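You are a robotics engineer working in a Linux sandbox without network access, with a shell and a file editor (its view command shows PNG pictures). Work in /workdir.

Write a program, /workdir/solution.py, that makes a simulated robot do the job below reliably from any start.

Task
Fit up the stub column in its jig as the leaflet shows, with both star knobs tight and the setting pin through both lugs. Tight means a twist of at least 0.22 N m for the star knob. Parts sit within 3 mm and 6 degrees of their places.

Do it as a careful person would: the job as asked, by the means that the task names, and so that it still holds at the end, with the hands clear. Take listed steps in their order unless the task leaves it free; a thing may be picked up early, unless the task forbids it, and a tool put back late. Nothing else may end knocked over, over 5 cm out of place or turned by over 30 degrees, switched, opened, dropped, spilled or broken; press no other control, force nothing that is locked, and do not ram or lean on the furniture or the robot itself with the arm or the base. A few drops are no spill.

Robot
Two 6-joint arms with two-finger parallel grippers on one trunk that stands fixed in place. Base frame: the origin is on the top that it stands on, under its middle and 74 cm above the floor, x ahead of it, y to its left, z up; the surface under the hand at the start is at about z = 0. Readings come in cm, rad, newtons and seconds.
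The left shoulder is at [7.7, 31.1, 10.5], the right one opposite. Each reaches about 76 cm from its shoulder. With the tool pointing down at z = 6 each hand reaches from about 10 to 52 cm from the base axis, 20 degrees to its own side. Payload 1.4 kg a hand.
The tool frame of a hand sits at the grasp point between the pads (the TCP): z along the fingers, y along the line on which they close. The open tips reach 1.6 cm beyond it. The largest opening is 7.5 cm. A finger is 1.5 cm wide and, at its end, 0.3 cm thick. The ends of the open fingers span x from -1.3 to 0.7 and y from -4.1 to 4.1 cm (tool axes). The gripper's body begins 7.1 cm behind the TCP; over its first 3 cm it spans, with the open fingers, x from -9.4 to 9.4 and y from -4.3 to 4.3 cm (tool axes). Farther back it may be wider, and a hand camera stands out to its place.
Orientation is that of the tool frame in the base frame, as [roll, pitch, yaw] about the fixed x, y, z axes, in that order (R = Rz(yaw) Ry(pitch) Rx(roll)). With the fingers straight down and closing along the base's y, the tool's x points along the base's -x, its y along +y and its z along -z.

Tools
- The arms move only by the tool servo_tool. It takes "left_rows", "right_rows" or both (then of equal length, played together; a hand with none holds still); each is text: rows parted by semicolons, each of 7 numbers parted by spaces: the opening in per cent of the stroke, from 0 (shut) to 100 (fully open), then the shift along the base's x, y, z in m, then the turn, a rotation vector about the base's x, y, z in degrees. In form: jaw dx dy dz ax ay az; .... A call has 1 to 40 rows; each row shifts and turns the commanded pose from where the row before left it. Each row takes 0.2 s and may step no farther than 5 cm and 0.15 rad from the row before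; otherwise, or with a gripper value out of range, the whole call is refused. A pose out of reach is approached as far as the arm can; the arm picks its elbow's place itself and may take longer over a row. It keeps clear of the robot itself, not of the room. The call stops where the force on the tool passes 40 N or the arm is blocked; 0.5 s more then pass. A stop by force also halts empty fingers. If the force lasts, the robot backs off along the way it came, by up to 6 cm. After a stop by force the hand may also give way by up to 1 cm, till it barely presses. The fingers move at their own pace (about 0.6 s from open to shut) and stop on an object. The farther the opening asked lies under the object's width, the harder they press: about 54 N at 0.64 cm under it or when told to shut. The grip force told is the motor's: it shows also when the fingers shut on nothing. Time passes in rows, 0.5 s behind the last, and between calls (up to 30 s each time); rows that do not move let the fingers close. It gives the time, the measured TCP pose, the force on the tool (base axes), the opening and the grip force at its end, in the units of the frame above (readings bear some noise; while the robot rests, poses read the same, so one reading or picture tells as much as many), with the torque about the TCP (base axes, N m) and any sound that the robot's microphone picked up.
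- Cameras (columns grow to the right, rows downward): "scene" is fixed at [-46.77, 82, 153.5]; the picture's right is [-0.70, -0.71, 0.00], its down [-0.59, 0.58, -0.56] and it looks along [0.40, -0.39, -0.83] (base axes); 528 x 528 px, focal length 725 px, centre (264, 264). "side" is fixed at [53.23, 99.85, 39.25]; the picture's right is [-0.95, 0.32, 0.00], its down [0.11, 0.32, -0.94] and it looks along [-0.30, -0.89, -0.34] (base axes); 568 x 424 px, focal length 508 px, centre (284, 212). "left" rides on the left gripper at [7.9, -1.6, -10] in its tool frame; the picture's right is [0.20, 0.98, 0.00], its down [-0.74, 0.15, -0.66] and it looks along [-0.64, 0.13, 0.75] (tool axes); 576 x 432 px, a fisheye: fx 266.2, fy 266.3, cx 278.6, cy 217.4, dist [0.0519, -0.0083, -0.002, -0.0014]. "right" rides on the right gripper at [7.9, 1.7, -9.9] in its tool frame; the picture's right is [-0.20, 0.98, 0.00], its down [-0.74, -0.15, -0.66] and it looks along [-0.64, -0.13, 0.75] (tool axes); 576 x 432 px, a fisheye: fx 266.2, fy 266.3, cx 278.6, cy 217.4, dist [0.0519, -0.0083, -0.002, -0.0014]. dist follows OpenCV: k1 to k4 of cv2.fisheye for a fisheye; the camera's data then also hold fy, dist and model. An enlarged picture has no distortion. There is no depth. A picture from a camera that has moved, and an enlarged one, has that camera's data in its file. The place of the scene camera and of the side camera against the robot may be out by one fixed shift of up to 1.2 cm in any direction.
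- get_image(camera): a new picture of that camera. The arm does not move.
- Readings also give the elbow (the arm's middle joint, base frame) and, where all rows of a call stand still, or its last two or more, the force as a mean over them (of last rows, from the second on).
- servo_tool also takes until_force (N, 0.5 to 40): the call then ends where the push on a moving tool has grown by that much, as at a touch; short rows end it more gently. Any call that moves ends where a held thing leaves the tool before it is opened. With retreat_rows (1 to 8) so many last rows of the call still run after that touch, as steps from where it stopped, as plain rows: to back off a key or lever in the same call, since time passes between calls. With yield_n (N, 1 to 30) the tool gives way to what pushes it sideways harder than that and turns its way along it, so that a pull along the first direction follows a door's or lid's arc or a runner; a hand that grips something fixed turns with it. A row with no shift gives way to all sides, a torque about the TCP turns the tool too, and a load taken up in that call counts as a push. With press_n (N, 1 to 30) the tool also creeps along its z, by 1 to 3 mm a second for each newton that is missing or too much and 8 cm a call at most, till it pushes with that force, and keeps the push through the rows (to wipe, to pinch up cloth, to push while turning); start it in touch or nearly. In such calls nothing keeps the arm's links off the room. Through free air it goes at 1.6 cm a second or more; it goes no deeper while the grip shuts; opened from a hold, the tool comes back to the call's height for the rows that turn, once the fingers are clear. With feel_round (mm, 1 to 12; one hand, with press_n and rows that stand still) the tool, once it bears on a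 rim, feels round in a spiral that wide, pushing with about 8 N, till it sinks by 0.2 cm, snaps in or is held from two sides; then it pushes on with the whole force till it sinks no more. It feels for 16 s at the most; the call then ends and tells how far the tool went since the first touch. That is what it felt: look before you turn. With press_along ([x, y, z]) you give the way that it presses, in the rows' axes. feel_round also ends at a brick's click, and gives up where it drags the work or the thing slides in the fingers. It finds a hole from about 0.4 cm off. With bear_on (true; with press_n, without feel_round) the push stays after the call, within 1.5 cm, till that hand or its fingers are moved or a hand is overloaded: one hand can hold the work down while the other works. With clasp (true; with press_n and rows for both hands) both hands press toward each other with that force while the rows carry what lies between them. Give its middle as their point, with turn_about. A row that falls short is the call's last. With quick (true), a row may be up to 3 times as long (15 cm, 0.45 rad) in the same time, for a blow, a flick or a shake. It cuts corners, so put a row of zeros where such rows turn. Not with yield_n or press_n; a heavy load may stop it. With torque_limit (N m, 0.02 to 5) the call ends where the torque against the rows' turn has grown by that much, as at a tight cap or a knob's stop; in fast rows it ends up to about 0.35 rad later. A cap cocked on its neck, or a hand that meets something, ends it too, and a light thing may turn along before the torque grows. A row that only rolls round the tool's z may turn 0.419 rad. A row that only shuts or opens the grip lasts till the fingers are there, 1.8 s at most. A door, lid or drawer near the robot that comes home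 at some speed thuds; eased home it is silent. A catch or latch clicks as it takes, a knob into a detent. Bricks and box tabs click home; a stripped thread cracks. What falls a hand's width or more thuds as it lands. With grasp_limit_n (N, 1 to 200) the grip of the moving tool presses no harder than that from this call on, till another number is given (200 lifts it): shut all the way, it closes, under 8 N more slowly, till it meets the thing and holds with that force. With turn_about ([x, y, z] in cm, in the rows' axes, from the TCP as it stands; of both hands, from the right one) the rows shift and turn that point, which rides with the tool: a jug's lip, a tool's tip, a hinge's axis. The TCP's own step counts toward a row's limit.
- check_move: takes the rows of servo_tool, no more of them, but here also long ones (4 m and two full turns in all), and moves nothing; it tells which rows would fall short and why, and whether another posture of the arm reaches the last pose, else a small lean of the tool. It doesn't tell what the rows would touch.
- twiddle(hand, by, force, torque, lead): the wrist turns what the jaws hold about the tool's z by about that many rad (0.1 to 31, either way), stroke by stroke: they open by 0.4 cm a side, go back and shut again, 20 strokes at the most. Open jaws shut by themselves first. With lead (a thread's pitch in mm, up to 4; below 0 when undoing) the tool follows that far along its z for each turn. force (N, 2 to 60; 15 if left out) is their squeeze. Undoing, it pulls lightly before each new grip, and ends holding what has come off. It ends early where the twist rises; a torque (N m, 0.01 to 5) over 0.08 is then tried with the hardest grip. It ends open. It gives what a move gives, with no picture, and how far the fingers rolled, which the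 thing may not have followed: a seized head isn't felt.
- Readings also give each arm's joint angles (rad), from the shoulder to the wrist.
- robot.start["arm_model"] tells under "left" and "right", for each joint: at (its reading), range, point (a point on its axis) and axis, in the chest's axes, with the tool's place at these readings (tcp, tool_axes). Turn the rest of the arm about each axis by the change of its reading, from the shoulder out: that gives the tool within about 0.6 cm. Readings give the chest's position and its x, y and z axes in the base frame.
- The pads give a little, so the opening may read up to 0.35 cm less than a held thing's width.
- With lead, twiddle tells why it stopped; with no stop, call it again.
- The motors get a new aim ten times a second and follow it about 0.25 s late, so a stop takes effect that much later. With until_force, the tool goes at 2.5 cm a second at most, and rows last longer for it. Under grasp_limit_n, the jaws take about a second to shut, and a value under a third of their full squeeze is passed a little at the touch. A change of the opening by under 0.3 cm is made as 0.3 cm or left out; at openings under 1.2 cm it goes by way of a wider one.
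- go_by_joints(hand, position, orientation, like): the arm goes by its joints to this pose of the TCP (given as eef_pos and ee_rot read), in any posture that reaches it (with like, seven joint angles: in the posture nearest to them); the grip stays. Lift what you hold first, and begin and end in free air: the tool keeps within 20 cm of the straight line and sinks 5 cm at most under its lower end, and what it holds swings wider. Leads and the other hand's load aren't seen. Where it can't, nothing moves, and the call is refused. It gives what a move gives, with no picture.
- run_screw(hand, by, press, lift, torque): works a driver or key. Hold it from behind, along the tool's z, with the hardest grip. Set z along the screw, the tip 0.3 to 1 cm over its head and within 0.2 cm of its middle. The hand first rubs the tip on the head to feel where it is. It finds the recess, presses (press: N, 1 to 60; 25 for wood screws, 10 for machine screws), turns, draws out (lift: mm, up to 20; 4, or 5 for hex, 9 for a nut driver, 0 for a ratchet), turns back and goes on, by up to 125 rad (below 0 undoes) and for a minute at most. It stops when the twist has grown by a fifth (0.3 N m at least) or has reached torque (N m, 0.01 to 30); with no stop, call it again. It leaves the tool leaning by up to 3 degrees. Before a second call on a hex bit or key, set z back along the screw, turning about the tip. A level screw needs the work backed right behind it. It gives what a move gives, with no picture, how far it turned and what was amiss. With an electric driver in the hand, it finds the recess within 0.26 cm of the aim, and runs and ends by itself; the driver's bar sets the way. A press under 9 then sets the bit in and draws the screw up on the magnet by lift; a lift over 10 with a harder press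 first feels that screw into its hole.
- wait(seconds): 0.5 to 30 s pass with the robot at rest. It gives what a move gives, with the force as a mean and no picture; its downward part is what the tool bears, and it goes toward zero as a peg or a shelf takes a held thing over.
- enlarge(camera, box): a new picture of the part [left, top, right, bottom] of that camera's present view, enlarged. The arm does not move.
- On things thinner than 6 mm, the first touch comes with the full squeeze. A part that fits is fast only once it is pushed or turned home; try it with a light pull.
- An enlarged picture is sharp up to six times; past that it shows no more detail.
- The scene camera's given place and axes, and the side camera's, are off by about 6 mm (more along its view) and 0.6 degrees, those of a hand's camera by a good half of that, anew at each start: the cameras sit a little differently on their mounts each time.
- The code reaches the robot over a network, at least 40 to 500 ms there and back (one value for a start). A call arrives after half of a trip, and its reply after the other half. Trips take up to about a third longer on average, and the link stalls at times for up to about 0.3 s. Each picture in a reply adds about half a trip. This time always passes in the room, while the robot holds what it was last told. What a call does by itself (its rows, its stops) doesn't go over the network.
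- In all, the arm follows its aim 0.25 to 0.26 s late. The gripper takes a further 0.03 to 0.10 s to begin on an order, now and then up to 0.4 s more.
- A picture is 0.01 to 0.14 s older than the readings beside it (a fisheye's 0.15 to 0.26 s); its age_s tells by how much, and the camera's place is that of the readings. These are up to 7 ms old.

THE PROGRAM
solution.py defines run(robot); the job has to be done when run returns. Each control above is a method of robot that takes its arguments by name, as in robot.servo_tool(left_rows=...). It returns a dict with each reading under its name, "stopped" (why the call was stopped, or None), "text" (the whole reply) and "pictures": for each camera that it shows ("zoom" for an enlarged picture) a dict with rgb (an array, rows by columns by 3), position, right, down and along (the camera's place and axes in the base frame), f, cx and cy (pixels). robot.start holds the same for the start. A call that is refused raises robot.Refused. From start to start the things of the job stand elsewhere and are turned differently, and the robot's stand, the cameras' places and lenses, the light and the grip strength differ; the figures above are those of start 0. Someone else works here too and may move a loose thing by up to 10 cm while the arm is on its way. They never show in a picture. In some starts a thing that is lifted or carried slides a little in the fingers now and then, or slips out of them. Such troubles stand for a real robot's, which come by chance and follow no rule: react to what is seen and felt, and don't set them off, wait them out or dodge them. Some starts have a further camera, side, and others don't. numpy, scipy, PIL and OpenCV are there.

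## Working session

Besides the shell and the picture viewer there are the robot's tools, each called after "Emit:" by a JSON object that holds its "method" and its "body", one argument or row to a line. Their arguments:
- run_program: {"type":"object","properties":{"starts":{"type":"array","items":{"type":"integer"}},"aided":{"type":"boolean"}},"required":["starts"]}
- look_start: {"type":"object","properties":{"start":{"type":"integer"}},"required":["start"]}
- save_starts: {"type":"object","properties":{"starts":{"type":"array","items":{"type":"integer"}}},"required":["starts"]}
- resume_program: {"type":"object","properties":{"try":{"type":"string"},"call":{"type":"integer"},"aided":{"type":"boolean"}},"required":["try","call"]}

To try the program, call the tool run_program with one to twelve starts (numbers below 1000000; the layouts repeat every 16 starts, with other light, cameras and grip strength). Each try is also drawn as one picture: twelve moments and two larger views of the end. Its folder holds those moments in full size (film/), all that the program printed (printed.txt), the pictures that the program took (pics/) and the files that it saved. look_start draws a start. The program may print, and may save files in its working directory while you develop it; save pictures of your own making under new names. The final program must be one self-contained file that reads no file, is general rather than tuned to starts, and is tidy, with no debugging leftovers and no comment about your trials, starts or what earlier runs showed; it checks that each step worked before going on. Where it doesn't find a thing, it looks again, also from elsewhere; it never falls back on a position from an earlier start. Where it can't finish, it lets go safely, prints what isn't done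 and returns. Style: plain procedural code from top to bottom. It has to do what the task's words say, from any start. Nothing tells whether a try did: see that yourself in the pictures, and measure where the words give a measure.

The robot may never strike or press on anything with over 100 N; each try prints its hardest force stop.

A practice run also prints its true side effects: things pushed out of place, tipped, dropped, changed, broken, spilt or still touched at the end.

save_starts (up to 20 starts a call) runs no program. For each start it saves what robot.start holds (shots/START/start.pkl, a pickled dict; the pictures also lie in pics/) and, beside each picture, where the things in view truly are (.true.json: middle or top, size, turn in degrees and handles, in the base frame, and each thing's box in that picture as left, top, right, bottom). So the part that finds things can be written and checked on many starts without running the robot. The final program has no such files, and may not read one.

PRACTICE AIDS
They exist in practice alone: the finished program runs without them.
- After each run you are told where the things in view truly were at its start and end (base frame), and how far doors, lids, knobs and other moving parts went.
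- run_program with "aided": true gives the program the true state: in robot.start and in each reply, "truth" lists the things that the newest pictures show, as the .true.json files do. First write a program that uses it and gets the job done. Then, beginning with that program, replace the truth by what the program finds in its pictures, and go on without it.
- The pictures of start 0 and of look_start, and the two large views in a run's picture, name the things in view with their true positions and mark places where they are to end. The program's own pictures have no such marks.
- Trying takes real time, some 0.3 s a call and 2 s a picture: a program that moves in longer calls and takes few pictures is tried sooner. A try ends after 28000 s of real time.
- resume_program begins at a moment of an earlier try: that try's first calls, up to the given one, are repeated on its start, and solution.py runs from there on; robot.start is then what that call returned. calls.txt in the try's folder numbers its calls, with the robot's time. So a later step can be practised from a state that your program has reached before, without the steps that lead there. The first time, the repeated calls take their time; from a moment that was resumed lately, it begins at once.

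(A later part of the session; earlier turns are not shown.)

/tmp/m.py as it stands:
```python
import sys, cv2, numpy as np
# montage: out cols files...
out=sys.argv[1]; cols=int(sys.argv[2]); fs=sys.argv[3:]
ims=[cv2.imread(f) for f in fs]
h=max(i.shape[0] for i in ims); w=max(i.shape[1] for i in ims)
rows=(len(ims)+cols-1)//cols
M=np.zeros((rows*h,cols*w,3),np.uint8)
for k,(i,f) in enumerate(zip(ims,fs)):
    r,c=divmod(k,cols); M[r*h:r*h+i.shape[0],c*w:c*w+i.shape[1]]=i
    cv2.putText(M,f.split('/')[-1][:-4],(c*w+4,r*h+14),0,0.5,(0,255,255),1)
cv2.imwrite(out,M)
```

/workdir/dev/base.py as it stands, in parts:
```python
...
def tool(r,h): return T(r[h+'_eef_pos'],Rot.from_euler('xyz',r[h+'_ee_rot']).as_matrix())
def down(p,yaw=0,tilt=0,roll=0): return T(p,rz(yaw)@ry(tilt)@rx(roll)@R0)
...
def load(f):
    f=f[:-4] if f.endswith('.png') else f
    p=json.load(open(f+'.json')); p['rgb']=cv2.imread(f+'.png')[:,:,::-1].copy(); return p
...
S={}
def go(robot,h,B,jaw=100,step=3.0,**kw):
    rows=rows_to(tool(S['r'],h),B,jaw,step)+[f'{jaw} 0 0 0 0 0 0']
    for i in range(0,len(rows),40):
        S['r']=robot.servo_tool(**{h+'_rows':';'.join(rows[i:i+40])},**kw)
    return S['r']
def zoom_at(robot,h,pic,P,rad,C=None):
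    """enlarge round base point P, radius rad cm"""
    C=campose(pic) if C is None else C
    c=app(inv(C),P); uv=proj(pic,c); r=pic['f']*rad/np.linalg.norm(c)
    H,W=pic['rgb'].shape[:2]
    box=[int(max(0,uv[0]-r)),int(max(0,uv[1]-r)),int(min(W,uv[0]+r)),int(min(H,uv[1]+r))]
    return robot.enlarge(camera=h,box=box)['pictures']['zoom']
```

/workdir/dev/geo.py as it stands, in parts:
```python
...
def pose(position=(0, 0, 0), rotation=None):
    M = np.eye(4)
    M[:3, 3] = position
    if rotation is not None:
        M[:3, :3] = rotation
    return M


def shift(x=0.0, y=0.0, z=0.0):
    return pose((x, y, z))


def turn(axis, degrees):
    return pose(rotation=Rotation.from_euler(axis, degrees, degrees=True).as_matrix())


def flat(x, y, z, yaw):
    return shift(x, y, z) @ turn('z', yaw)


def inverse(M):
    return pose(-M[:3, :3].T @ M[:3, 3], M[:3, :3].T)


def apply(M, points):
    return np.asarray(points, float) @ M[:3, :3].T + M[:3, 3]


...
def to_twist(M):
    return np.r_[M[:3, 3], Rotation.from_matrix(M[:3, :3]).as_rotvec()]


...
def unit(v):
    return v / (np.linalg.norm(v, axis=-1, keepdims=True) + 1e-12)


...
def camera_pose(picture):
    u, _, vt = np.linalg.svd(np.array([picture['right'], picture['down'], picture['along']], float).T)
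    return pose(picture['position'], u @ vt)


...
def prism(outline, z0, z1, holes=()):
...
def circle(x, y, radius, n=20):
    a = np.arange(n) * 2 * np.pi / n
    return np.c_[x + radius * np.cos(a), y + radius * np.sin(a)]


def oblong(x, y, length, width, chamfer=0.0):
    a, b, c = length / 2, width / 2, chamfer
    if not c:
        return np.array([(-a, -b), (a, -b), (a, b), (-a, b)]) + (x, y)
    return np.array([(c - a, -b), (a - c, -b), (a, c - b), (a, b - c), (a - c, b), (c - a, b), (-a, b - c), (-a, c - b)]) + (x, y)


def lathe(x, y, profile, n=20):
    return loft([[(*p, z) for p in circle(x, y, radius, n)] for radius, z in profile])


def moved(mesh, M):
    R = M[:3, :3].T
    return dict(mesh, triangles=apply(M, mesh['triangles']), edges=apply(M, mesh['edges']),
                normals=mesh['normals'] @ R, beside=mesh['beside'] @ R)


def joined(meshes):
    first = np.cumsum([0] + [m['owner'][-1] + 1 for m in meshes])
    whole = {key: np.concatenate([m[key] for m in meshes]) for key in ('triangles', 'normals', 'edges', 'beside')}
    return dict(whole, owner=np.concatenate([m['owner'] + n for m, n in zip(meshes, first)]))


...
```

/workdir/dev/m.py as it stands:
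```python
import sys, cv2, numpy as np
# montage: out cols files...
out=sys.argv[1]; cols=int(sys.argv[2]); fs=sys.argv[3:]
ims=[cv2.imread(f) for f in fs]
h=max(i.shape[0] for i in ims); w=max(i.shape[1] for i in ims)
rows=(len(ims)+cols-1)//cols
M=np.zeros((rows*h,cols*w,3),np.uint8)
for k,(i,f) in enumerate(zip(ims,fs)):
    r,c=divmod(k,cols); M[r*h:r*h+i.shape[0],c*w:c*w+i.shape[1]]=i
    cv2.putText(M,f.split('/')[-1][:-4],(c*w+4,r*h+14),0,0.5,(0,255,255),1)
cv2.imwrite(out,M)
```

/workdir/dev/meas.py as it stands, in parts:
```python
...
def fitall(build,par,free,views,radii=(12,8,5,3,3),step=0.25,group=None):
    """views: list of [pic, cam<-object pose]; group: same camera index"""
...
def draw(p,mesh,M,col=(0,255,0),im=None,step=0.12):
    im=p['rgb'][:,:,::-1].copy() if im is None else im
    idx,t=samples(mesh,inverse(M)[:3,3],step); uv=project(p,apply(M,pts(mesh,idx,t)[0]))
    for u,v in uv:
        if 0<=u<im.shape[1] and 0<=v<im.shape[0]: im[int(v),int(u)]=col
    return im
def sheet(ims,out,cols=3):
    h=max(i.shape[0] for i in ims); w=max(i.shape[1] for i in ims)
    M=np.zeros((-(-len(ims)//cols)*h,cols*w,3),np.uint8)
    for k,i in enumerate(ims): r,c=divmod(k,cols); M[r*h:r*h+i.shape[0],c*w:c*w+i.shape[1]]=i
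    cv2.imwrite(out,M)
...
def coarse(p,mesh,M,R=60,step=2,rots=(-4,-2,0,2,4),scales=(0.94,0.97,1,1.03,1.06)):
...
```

View /tmp/m1.png

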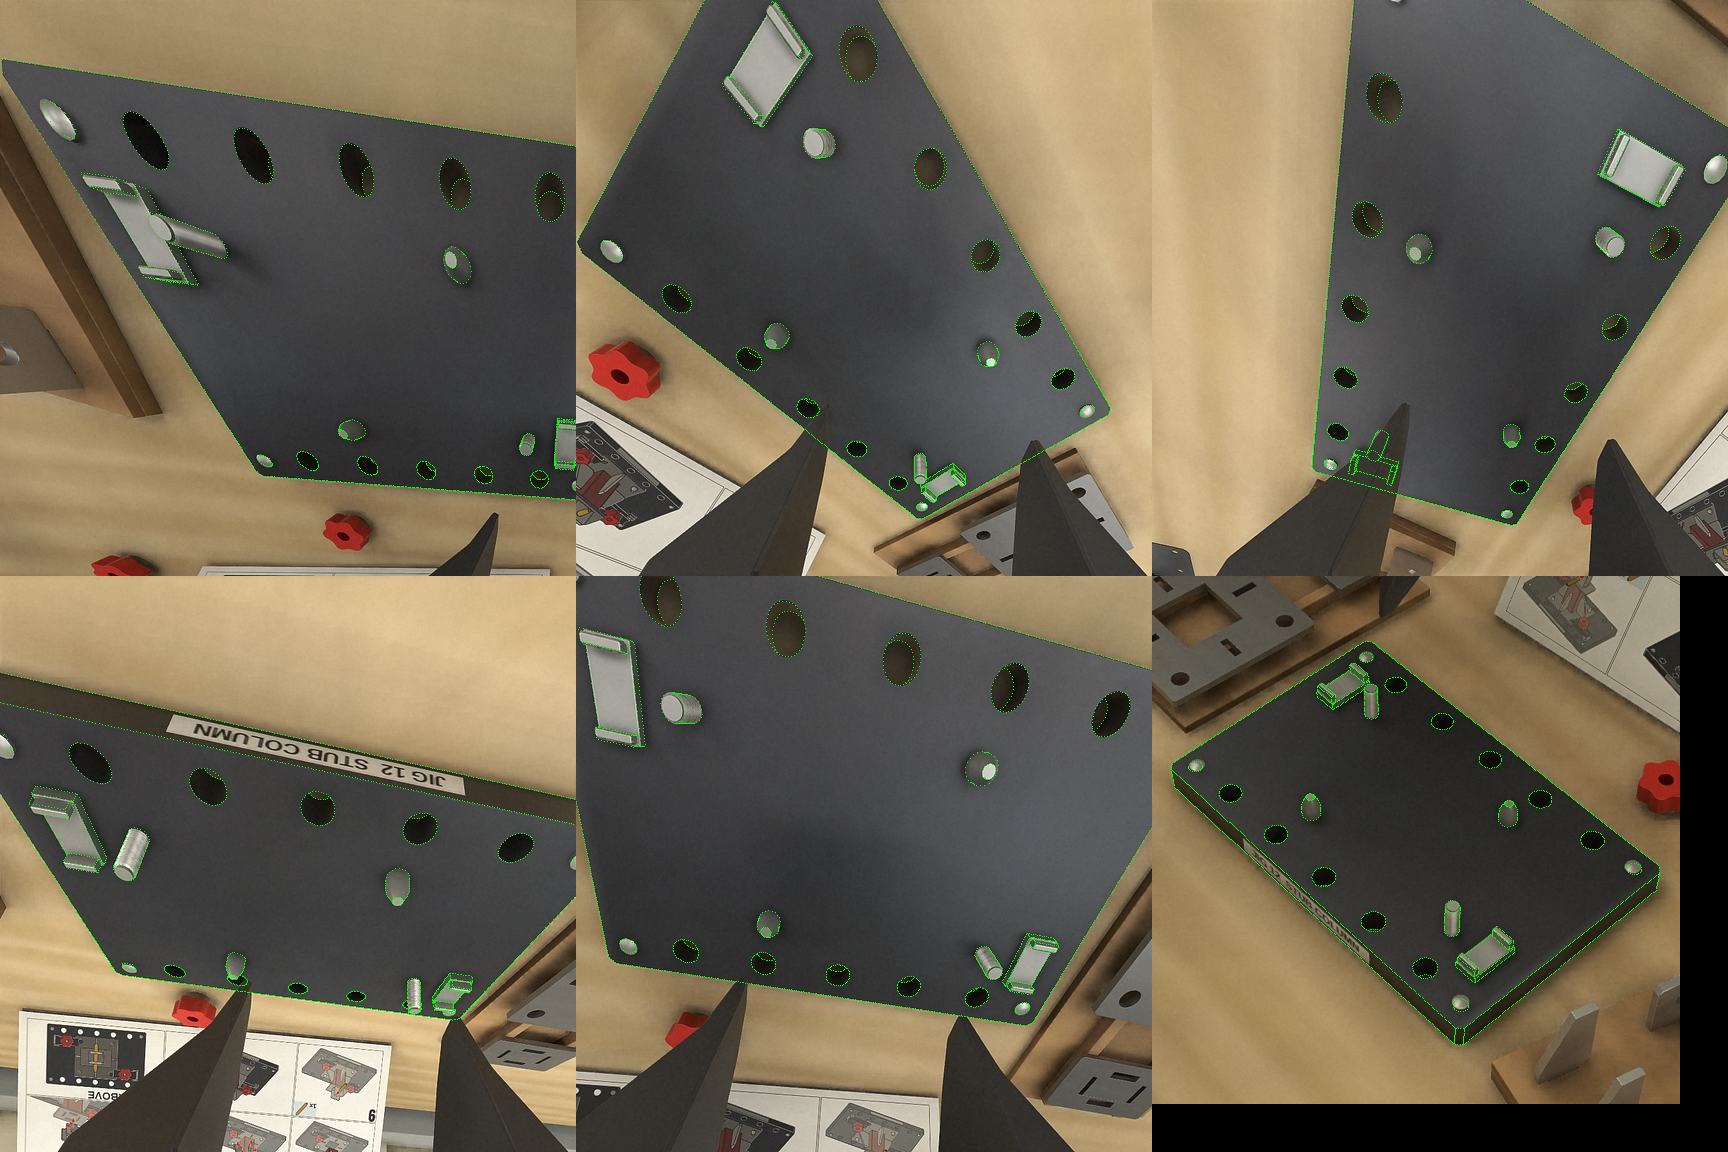

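```bash
cd /workdir/dev; cat > m_rest.py <<'E'
from meas import *
D='../runs/004_start8/pics/'
ims=[]
def strap(q): return prism(oblong(0,0,7,2.4,q['ch']),0,1,[circle(q['hx'],0,q['hr'])])
def post(q):
    L=[prism(oblong(0,0,5,5,q['ch']),0,q['h'],[oblong(0,0,q['in'],q['in'],q['ci'])])]
    for a in(-1,1): L.append(prism(oblong(a*q['tx'],0,q['tw'],q['tl']),q['h'],q['th']))
    return joined(L)
for build,q,W,ns,R in((strap,dict(ch=.2,hx=0,hr=.55),flat(44.5,55.7,0,30),(53,57),90),(post,dict(ch=.2,h=10,ci=.1,tx=2.35,tw=.3,tl=2,th=10.6,**{'in':4.4}),flat(13.9,47.8,0,-38),(63,66,70),90)):
    V=[]
    for n in ns:
        p=load(D+f'{n:03d}_zoom'); V.append([p,coarse(p,build(q),inverse(camera_pose(p))@W,R)])
    q=fitall(build,q,list(q),V,radii=(16,12,12,8,8,8,5,3,3))
    for p,M in V:
        E=W@inverse(M)@inverse(camera_pose(p)); C=W@inverse(M)
        print((C[:3,3]-camera_pose(p)[:3,3]).round(2),np.degrees(to_twist(E)[3:]).round(2))
    ims.extend(draw(p,build(q),M) for p,M in V[:2])
sheet(ims,'/tmp/m1.png',2)
E
python3 m_rest.py
cat > m_hold.py <<'E'
from meas import *
D='../runs/004_start8/pics/'
UP=turn('x',90)   # outline (x,z) -> stands upright, thickness along y
def gusset(q): return moved(prism([(0,q['cope']),(q['cope'],0),(3.7,0),(3.7,q['toe']),(q['top'],q['gh']),(0,q['gh'])],-.3,.3),UP)
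def lug(q):
    h=q['lh'];c=q['lc']
    return moved(prism([(-2.2,0),(2.2,0),(2.2,h-c),(2.2-c,h),(c-2.2,h),(-2.2,h-c)],-.3,.3,[circle(0,q['lz'],q['lr'])]),UP)
def pin(q): return moved(lathe(0,0,[(q['pr'],-4.5),(.6,-q['pl']),(.6,q['pl']),(q['pr'],4.5)]),turn('y',90))
def holder(q):
    # x: along the gussets, toward their upright edge
    z=q['z']; L=[prism(oblong(0,0,15.5,20),0,z)]
    for k in range(4): L.append(moved(gusset(q),flat(q['gx'],7.5-5*k,z,180)))
    for k in range(2): L.append(moved(lug(q),flat(q['lx'],7.5-5*k,z,0)))
    L.append(moved(pin(q),shift(q['px'],q['py'],q['pz'])))
    return joined(L)
q=dict(z=2,cope=.6,toe=.6,top=1.4,gh=6,lh=4.4,lc=.4,lz=2.4,lr=.7,pr=.3,pl=3.3,gx=-2.35,lx=4.3,px=4.3,py=-5.5,pz=3.4)
W=flat(27.4,-14.5,0,-15)
V=[];G=[]
for g,ns in enumerate(((77,78,79,80),(84,85,86,87),(91,92,93,94),(98,99,100,101),(105,106,107,108))):
    p=load(D+f'{ns[0]:03d}_zoom'); v=[[p,coarse(p,holder(q),inverse(camera_pose(p))@W,40)]]
    fitall(holder,q,[],v,radii=(12,8,5))
    for n in ns: V.append([load(D+f'{n:03d}_zoom'),v[0][1]]); G.append(g)
q=fitall(holder,q,list(q),V[::4],radii=(8,8,8,5))
for i,v in enumerate(V): v[1]=V[i//4*4][1]
q=fitall(holder,q,list(q),V,radii=(8,8,8,8,5,3),group=G)
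for p,M in V[::4]:
    E=W@inverse(M)@inverse(camera_pose(p)); C=W@inverse(M)
    print((C[:3,3]-camera_pose(p)[:3,3]).round(2),np.degrees(to_twist(E)[3:]).round(2))
sheet([draw(V[i][0],holder(q),V[i][1]) for i in(4,12,13,14,15,17)],'/tmp/m2.png')
import pickle; pickle.dump((q,V),open('/tmp/hold.pkl','wb'))
E
python3 m_hold.py | tail -7
```

```text
median px 0.25 {'ch': 0.176, 'hx': 0.013, 'hr': 0.577}
[-0.02 -0.61  0.32] [-0.81  0.44 -1.59]
[ 0.11 -0.11  0.15] [-1.33  1.53 -2.17]
median px 0.2 {'ch': 0.195, 'h': 9.852, 'ci': 0.103, 'tx': 2.366, 'tw': 0.246, 'tl': 1.964, 'th': 10.429, 'in': 4.431}
[ 0.31 -0.62 -0.06] [-1.02 -0.9  -1.2 ]
[-0.09 -0.76 -0.45] [-1.2  -0.59 -1.19]
[ 0.55 -0.63 -0.26] [-1.11  0.02 -1.07]
median px 0.28 {'z': 2.075, 'cope': 0.663, 'toe': 1.129, 'top': 1.581, 'gh': 6.019, 'lh': 4.404, 'lc': 0.288, 'lz': 2.621, 'lr': 0.695, 'pr': 0.32, 'pl': 3.54, 'gx': -2.356, 'lx': 4.26, 'px': 4.252, 'py': -5.499, 'pz': 3.522}
median px 0.37 {'z': 2.024, 'cope': 0.64, 'toe': 1.119, 'top': 1.574, 'gh': 6.011, 'lh': 4.404, 'lc': 0.291, 'lz': 2.628, 'lr': 0.716, 'pr': 0.344, 'pl': 3.569, 'gx': -2.362, 'lx': 4.255, 'px': 4.254, 'py': -5.502, 'pz': 3.475}
[ 1.25 -1.11  0.61] [-2.62  3.03  5.28]
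[ 2.42 -0.11  0.47] [-4.33  1.53  5.09]
[ 0.01 -1.05 -0.36] [-3.66  2.77  5.41]
[ 1.7  -0.25 -0.04] [-2.97  0.95  4.41]
[ 0.08 -1.31 -0.94] [-5.63  2.7   4.8 ]
```

View /tmp/m1.png

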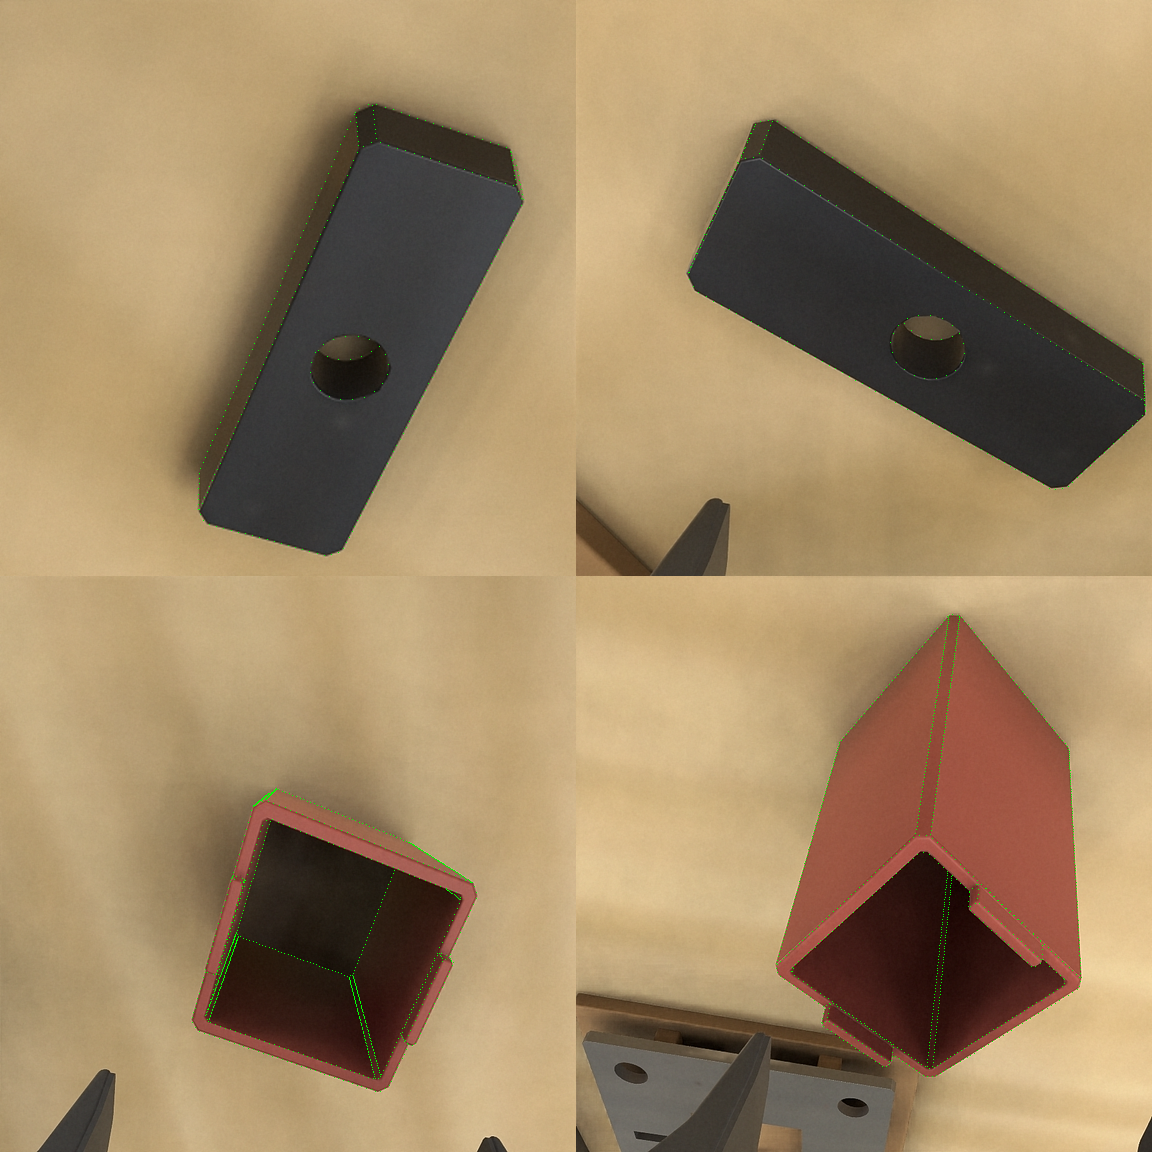

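View /tmp/m2.png

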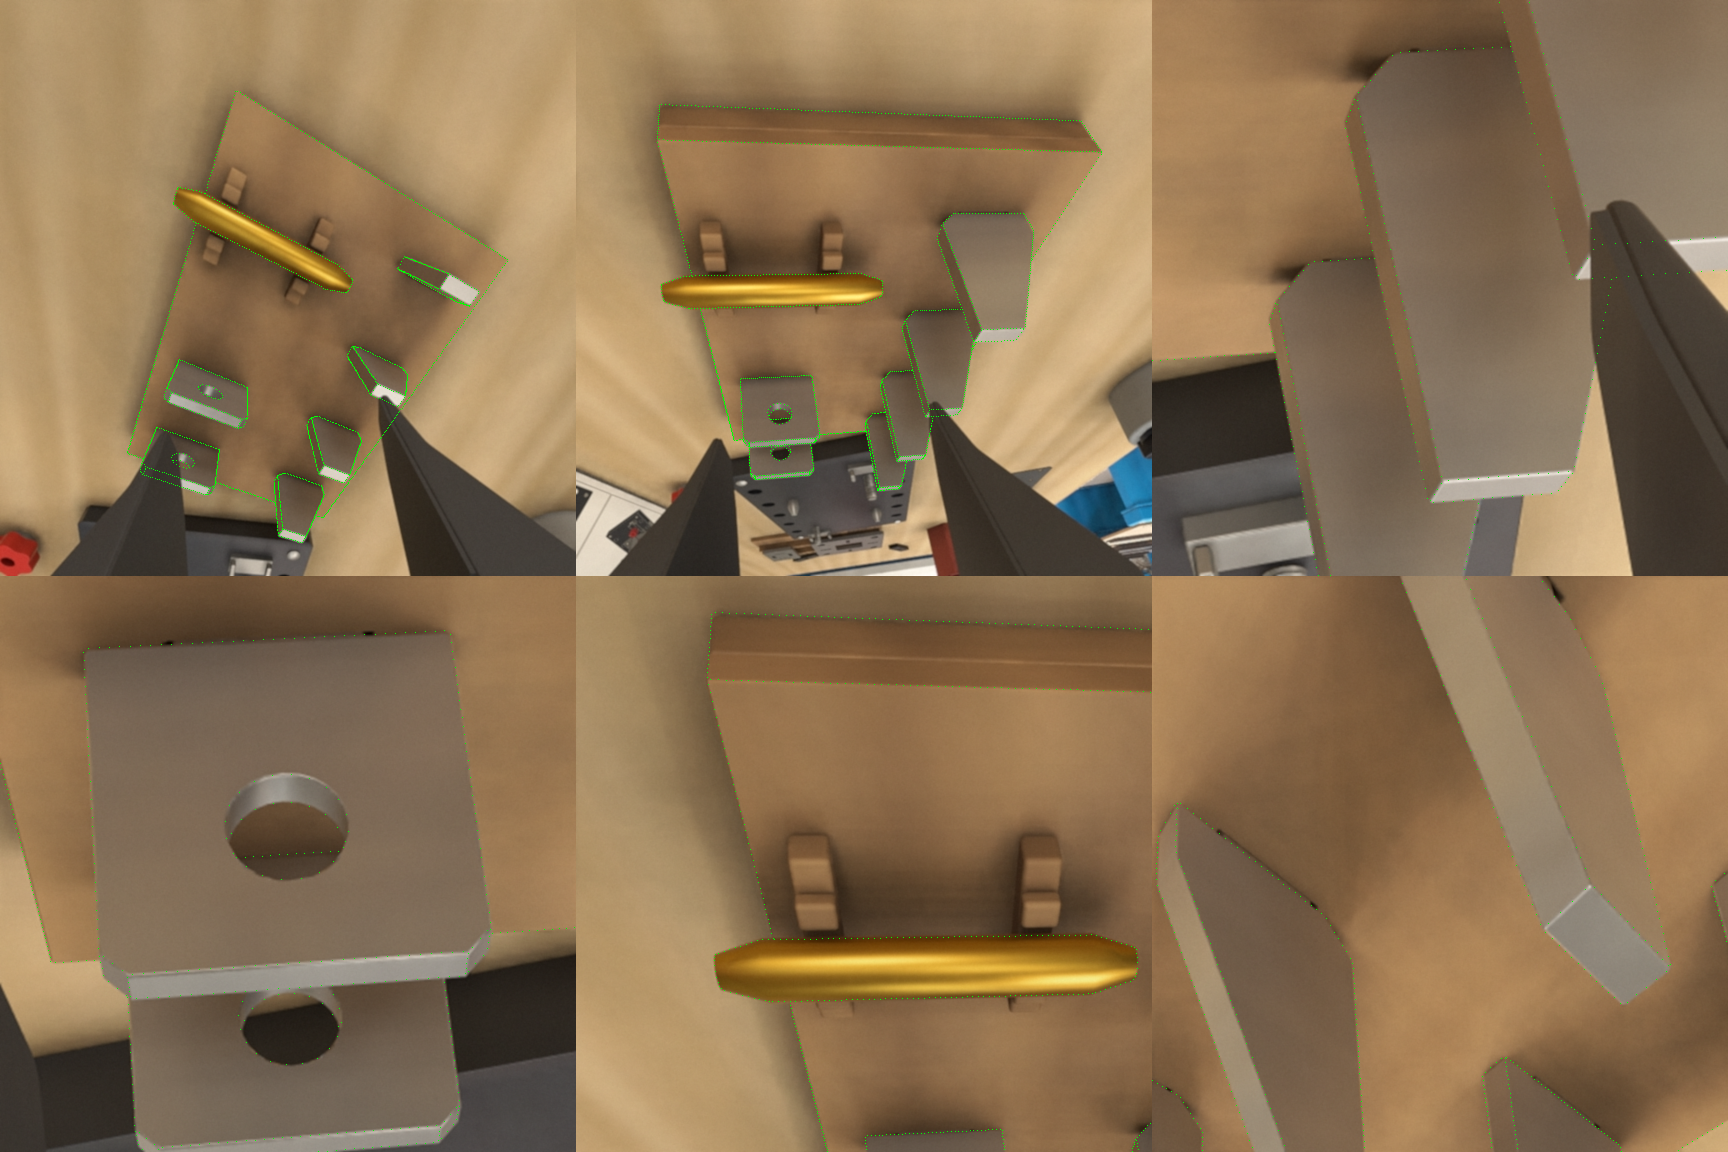

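```bash
cd /workdir
cat > solution.py <<'E'
import sys; sys.path.insert(0,'/workdir/dev')
from base import *
def snap(robot,cam,P,rad):
    pic=robot.get_image(camera=cam)['pictures'][cam]; return zoom_at(robot,cam,pic,P,rad)
def run(robot):
    S['r']=robot.start
    # left camera watches the right gripper
    go(robot,'right',down([30,-12,22],40))
    go(robot,'left',down([27,12,22],-80,-50))
    for yaw,jaw in((90,100),(0,100),(0,0),(45,50),(135,0),(90,0)):
        r=go(robot,'right',down([30,-8,24],yaw),jaw); r=go(robot,'right',down([30,-8,24],yaw),jaw)
        P=tool(r,'right')[:3,3]; print(r['right_grip_width'],tool(r,'right').round(3).tolist())
        snap(robot,'left',P+[0,0,5],10); snap(robot,'left',P+[0,0,0.5],4.5)
    for h in('left','right'):
        go(robot,h,down([30,30 if h=='left' else -35,16],0,10))
        for jaw in(100,66,33,8,0):
            S['r']=robot.servo_tool(**{h+'_rows':f'{jaw} 0 0 0 0 0 0;'*5+f'{jaw} 0 0 0 0 0 0'})
            print(h,S['r'][h+'_grip_width'])
            robot.get_image(camera=h); robot.enlarge(camera=h,box=[180,150,380,290])
E
```

```text
(no output)
```

Emit:
{"method": "run_program", "body": {
  "starts": [8],
  "aided": true
}}

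```text
start 8: the program ran to its end; ended at 53 s after 70 calls; force stops 0; side effects: none; picture: runs/005_start8/film.png
truly, at the start (base frame, cm): sole plate middle [33.1, 40.3, 2.3], turned -93.0 degrees; slotted head plate middle [46.1, 39.6, 2.3], turned -93.0 degrees; square post middle [13.9, 47.8, 5.3], turned -38.0 degrees; stiffener gusset middle [25.3, -6.2, 4.7], turned 165.0 degrees; stiffener gusset middle [24.0, -11.0, 4.7], turned 165.0 degrees; stiffener gusset middle [22.7, -15.8, 4.7], turned 165.0 degrees; stiffener gusset middle [21.4, -20.7, 4.7], turned 165.0 degrees; fork lug middle [33.4, -8.3, 3.9], turned 165.0 degrees; fork lug middle [32.1, -13.2, 3.9], turned 165.0 degrees; setting pin middle [30.1, -20.9, 3.4], turned -105.0 degrees; clamp strap middle [22.8, 62.2, 0.5], turned -65.0 degrees; clamp strap middle [44.5, 55.7, 0.5], turned 30.0 degrees; star knob middle [47.3, 5.1, 1.2], turned -92.0 degrees; star knob middle [55.1, -23.4, 1.2], turned -156.0 degrees; plate rest middle [38.4, 40.0, 1.0], turned -93.0 degrees; gusset holder middle [27.4, -14.5, 1.6], turned -105.0 degrees
truly, at the end (base frame, cm): sole plate middle [33.1, 40.3, 2.3], turned -93.0 degrees; slotted head plate middle [46.1, 39.6, 2.3], turned -93.0 degrees; square post middle [13.9, 47.8, 5.3], turned -38.0 degrees; stiffener gusset middle [25.3, -6.2, 4.7], turned 165.0 degrees; stiffener gusset middle [24.0, -11.0, 4.7], turned 165.0 degrees; stiffener gusset middle [22.7, -15.8, 4.7], turned 165.0 degrees; stiffener gusset middle [21.4, -20.7, 4.7], turned 165.0 degrees; fork lug middle [33.4, -8.3, 3.9], turned 165.0 degrees; fork lug middle [32.1, -13.2, 3.9], turned 165.0 degrees; setting pin middle [30.1, -20.9, 3.4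], turned -105.0 degrees; clamp strap middle [22.8, 62.2, 0.5], turned -65.0 degrees; clamp strap middle [44.5, 55.7, 0.5], turned 30.0 degrees; star knob middle [47.3, 5.1, 1.2], turned -92.0 degrees; star knob middle [55.1, -23.4, 1.2], turned -156.0 degrees; gusset holder middle [27.4, -14.5, 1.6], turned -105.0 degrees; plate rest middle [38.4, 40.0, 1.0], turned -93.0 degrees
7.49 [[-0.907, -0.421, 0.028, 35.32], [-0.421, 0.907, 0.011, -20.01], [-0.03, -0.002, -1.0, 16.41], [0.0, 0.0, 0.0, 1.0]]
7.49 [[-0.917, -0.398, 0.031, 34.96], [-0.398, 0.917, 0.012, -19.06], [-0.033, -0.002, -0.999, 16.54], [0.0, 0.0, 0.0, 1.0]]
0.0 [[-0.927, -0.374, 0.036, 34.61], [-0.374, 0.927, 0.016, -18.52], [-0.039, 0.002, -0.999, 16.76], [0.0, 0.0, 0.0, 1.0]]
3.82 [[-0.919, -0.393, 0.043, 34.27], [-0.392, 0.92, 0.019, -17.86], [-0.047, 0.001, -0.999, 17.02], [0.0, 0.0, 0.0, 1.0]]
0.0 [[-0.866, -0.498, 0.042, 33.84], [-0.498, 0.867, 0.022, -17.27], [-0.047, -0.002, -0.999, 17.06], [0.0, 0.0, 0.0, 1.0]]
0.0 [[-0.834, -0.55, 0.043, 33.59], [-0.55, 0.835, 0.024, -16.79], [-0.049, -0.004, -0.999, 17.18], [0.0, 0.0, 0.0, 1.0]]
left 7.49
left 5.0
left 2.48
left 0.61
left 0.0
right 7.45
right 4.97
right 2.45
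right 0.5
right 0.0
```

```bash
cd /workdir; P=runs/005_start8/pics; ls $P/*.png | xargs -n1 basename | tr '\n' ' '; python3 dev/m.py /tmp/m1.png 3 $(ls $P/*zoom.png | sed -n '1p;2p;3p;4p;6p;7p;12p;13p;16p')
```

```text
000_left.png 000_right.png 000_scene.png 000_side.png 006_left.png 007_zoom.png 008_left.png 009_zoom.png 012_left.png 013_zoom.png 014_left.png 015_zoom.png 019_left.png 020_zoom.png 021_left.png 022_zoom.png 025_left.png 026_zoom.png 027_left.png 028_zoom.png 032_left.png 033_zoom.png 034_left.png 035_zoom.png 038_left.png 039_zoom.png 040_left.png 041_zoom.png 045_left.png 046_zoom.png 048_left.png 049_zoom.png 052_left.png 053_zoom.png 055_left.png 056_zoom.png 059_left.png 060_zoom.png 064_right.png 065_zoom.png 067_right.png 068_zoom.png 071_right.png 072_zoom.png 074_right.png 075_zoom.png 078_right.png 079_zoom.png 
```

View /tmp/m1.png

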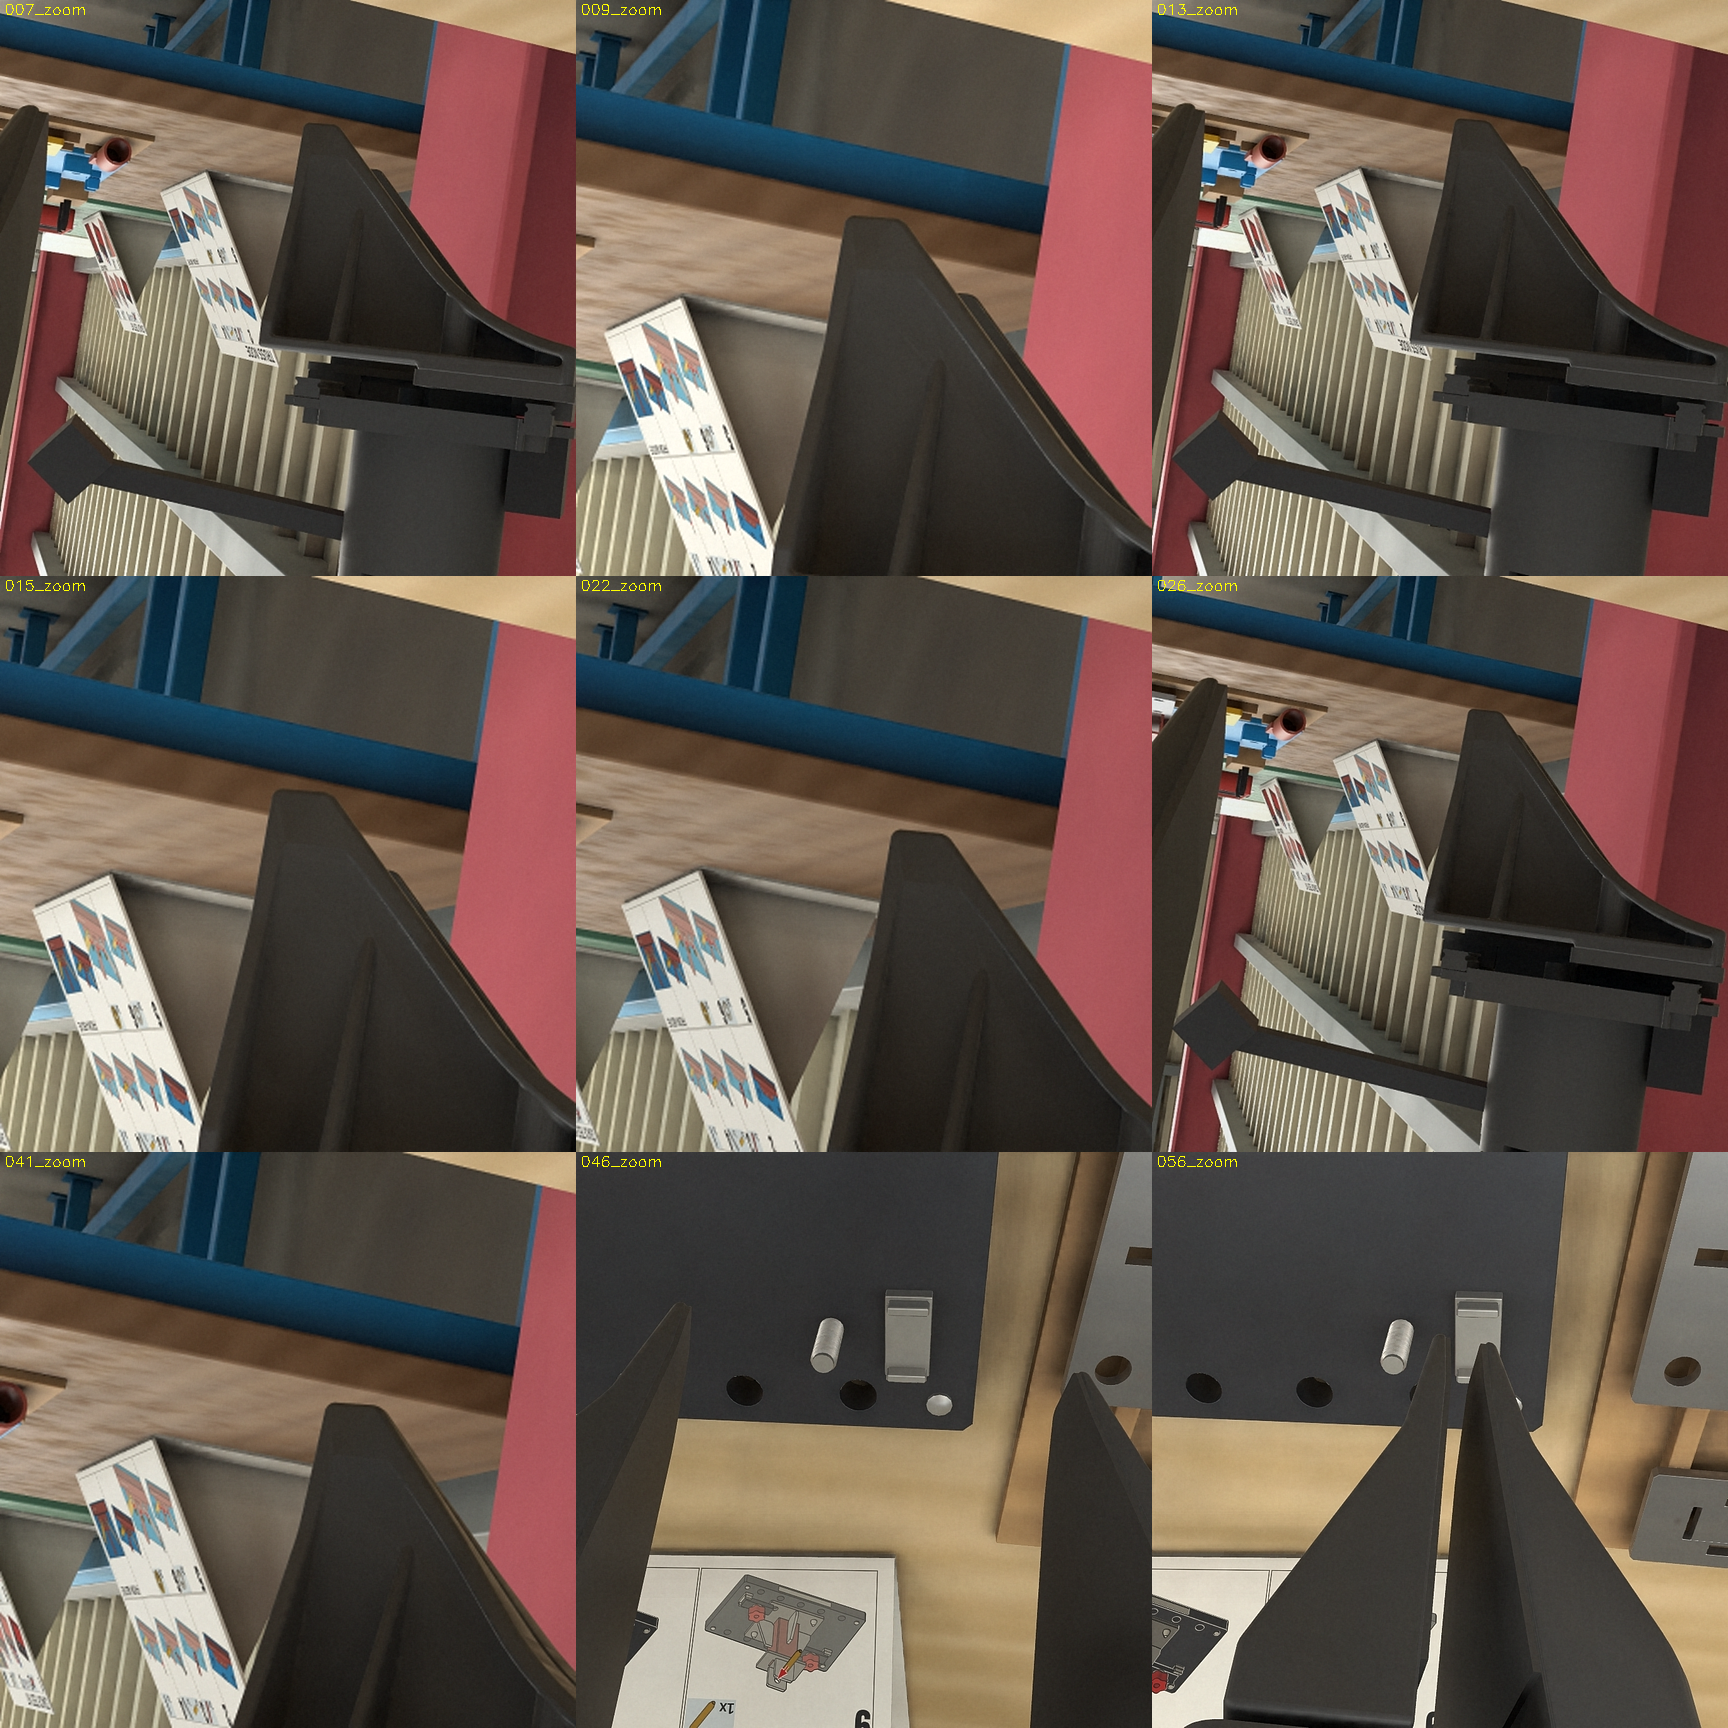

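```bash
cd /workdir/dev; cat > /tmp/a.py <<'E'
import sys; sys.path.insert(0,'/workdir/dev')
from meas import *
import pickle, json, glob
np.set_printoptions(precision=3,suppress=True,linewidth=150)
def fk(m,q):
    M=np.eye(4)
    for i in range(7):
        a=np.array(m['axis'][i]); 
        if not a.any(): continue
        R=Rotation.from_rotvec(unit(a)*(q[i]-m['at'][i])).as_matrix(); p=np.array(m['point'][i])
        M=M@pose(p-R@p,R)
    return shift(0,0,10.5)@M@pose(m['tcp'],np.array(m['tool_axes']).T),M
for h in('left','right'):
  for i in(0,8):
    s=pickle.load(open(f'/workdir/shots/{i}/start.pkl','rb')); m=s['arm_model'][h]
    q=np.array([0,0,0,np.pi/2,np.pi/2,np.pi/2,0])
    print(h,fk(m,q)[0][:3].ravel())
    M=np.eye(4)
    for j in range(7):
        a=np.array(m['axis'][j])
        if not a.any(): continue
        if i==8: print('  ',j,apply(M,m['point'][j]),M[:3,:3]@a)
        R=Rotation.from_rotvec(unit(a)*(q[j]-m['at'][j])).as_matrix(); p=np.array(m['point'][j]); M=M@pose(p-R@p,R)
for i in range(16):
    t={}
    for f in glob.glob(f'/workdir/shots/{i}/pics/*.true.json'):
        for x in json.load(open(f))['things']: t[(x['name'],tuple(x['centre']))]=x
    o=[]
    for (n,c),x in t.items():
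        if n in('gusset holder','stub column leaflet'): o.append(f"{n[:6]} {c} {x['yaw']} {x['size'] if i<2 else ''}")
    print(i,sorted(o))
E
python3 /tmp/a.py
```

```text
left [-1.     0.     0.    28.103  0.     1.    -0.    29.995 -0.    -0.    -1.    18.875]
left [-1.     0.    -0.    28.098  0.     1.     0.    30.003  0.    -0.    -1.    18.878]
   0 [ 6.   30.   -4.09] [ 0.  0. -1.]
   1 [ 8.    29.994  0.   ] [-0.  1.  0.]
   3 [ 8.005 29.993 26.402] [-0.  1. -0.]
   4 [32.501 29.999 32.407] [-0.  1. -0.]
   5 [36.454 30.005 25.007] [1. 0. 0.]
   6 [32.505 30.005 21.474] [ 0. -0.  1.]
right [ -1.      0.     -0.     28.102   0.      1.      0.    -30.004   0.      0.     -1.     18.869]
right [ -1.     -0.     -0.     28.099  -0.      1.      0.    -30.     -0.      0.     -1.     18.875]
   0 [  6.   -30.    -4.09] [0. 0. 1.]
   1 [  8.    -30.001   0.   ] [-0.  1.  0.]
   3 [  7.997 -29.998  26.399] [-0.  1. -0.]
   4 [ 32.504 -29.998  32.404] [-0.  1. -0.]
   5 [ 36.446 -29.999  25.003] [-1. -0.  0.]
   6 [ 32.504 -29.997  21.469] [-0.  0. -1.]
0 ['gusset (25.7, -11.1, 1.6) -90.0 [20.0, 15.5, 3.2]']
1 ['gusset (30.0, -29.0, 1.6) -80.0 [20.0, 15.5, 3.2]']
2 ['stub c (65.2, 26.3, 13.3) -91.0 ']
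3 ['stub c (66.1, 28.7, 13.3) -91.0 ']
4 ['gusset (34.8, -25.2, 1.6) -82.0 ']
5 ['gusset (33.7, -16.8, 1.6) -91.0 ']
6 ['gusset (23.1, -25.5, 1.6) -68.0 ']
7 ['gusset (25.3, -25.0, 1.6) -75.0 ']
8 ['gusset (27.4, -14.5, 1.6) -105.0 ']
9 ['gusset (26.9, -15.2, 1.6) -106.0 ']
10 ['gusset (35.3, -23.0, 1.6) -60.0 ']
11 ['stub c (63.7, 21.8, 13.3) -88.0 ']
12 ['gusset (29.1, -31.4, 1.6) -90.0 ']
13 ['gusset (25.6, -5.7, 1.6) -126.0 ']
14 ['gusset (33.9, -17.0, 1.6) -77.0 ']
15 ['gusset (38.1, -15.8, 1.6) -120.0 ']
```

Emit:
{"method": "look_start", "body": {
  "start": 13
}}

```text
time: 0.0
left_eef_pos: [39.72, 29.66, 11.62]
left_ee_rot: [-3.137, -0.026, 3.142]
left_wrist_force: [0.3, 0.5, -0.9]
left_moment: [0.01, -0.02, 0.03]
left_grip_width: 7.51
left_gripper_force: 0.1
left_joint angles: [0.007, 0.452, 0.0, 1.309, 1.407, 1.566, 0.007]
left_elbow: [19.48, 29.91, 34.28]
right_eef_pos: [39.69, -29.67, 12.38]
right_ee_rot: [3.136, -0.037, 3.14]
right_wrist_force: [0.8, 0.2, 0.1]
right_moment: [-0.02, 0.0, 0.0]
right_grip_width: 7.51
right_gripper_force: 0.1
right_joint angles: [0.005, 0.464, 0.0, 1.262, 1.452, 1.566, 0.007]
right_elbow: [19.8, -29.89, 34.1]
chest position: [0.01, -0.02, 10.52]
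chest axes: [[1.0, 0.0, 0.0], [0.0, 1.0, 0.0], [0.0, 0.0, 1.0]]
pictures: runs/006_start13/pics/000_scene.png, runs/006_start13/pics/000_right.png, runs/006_start13/pics/000_left.png, runs/006_start13/pics/000_side.png
```

```bash
cd /workdir; python3 dev/m.py /tmp/m1.png 2 runs/006_start13/pics/000_{scene,side}.png; cat > /tmp/a.py <<'E'
import json
for i in(2,3,11):
    for x in json.load(open(f'/workdir/shots/{i}/pics/000_scene.true.json'))['things']:
        if x['name'] in('setting pin','stub column leaflet'): print(i,x)
E
python3 /tmp/a.py
```

```text
2 {'name': 'setting pin', 'centre': [29.1, -12.0, 3.4], 'size': [1.2, 1.2, 9.0], 'yaw': -123.0, 'tilt': 90, 'foot_top_z': [2.8, 4.0], 'box': [346, 359, 390, 373]}
2 {'name': 'stub column leaflet', 'centre': [65.2, 26.3, 13.3], 'size': [42.0, 19.3, 26.5], 'yaw': -91.0, 'tilt': 0, 'foot_top_z': [0.0, 26.5], 'box': [237, 110, 410, 281]}
3 {'name': 'setting pin', 'centre': [27.9, -9.6, 3.4], 'size': [1.2, 1.2, 9.0], 'yaw': -69.0, 'tilt': 90, 'foot_top_z': [2.8, 4.0], 'box': [345, 227, 373, 236]}
3 {'name': 'stub column leaflet', 'centre': [66.1, 28.7, 13.3], 'size': [42.0, 19.3, 26.5], 'yaw': -91.0, 'tilt': 0, 'foot_top_z': [0.0, 26.5], 'box': [109, 145, 260, 270]}
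11 {'name': 'setting pin', 'centre': [28.3, -7.6, 3.4], 'size': [1.2, 1.2, 9.0], 'yaw': -54.0, 'tilt': 90, 'foot_top_z': [2.8, 4.0], 'box': [307, 204, 339, 208]}
11 {'name': 'stub column leaflet', 'centre': [63.7, 21.8, 13.3], 'size': [42.0, 19.3, 26.5], 'yaw': -88.0, 'tilt': 0, 'foot_top_z': [0.0, 26.5], 'box': [74, 102, 230, 281]}
```

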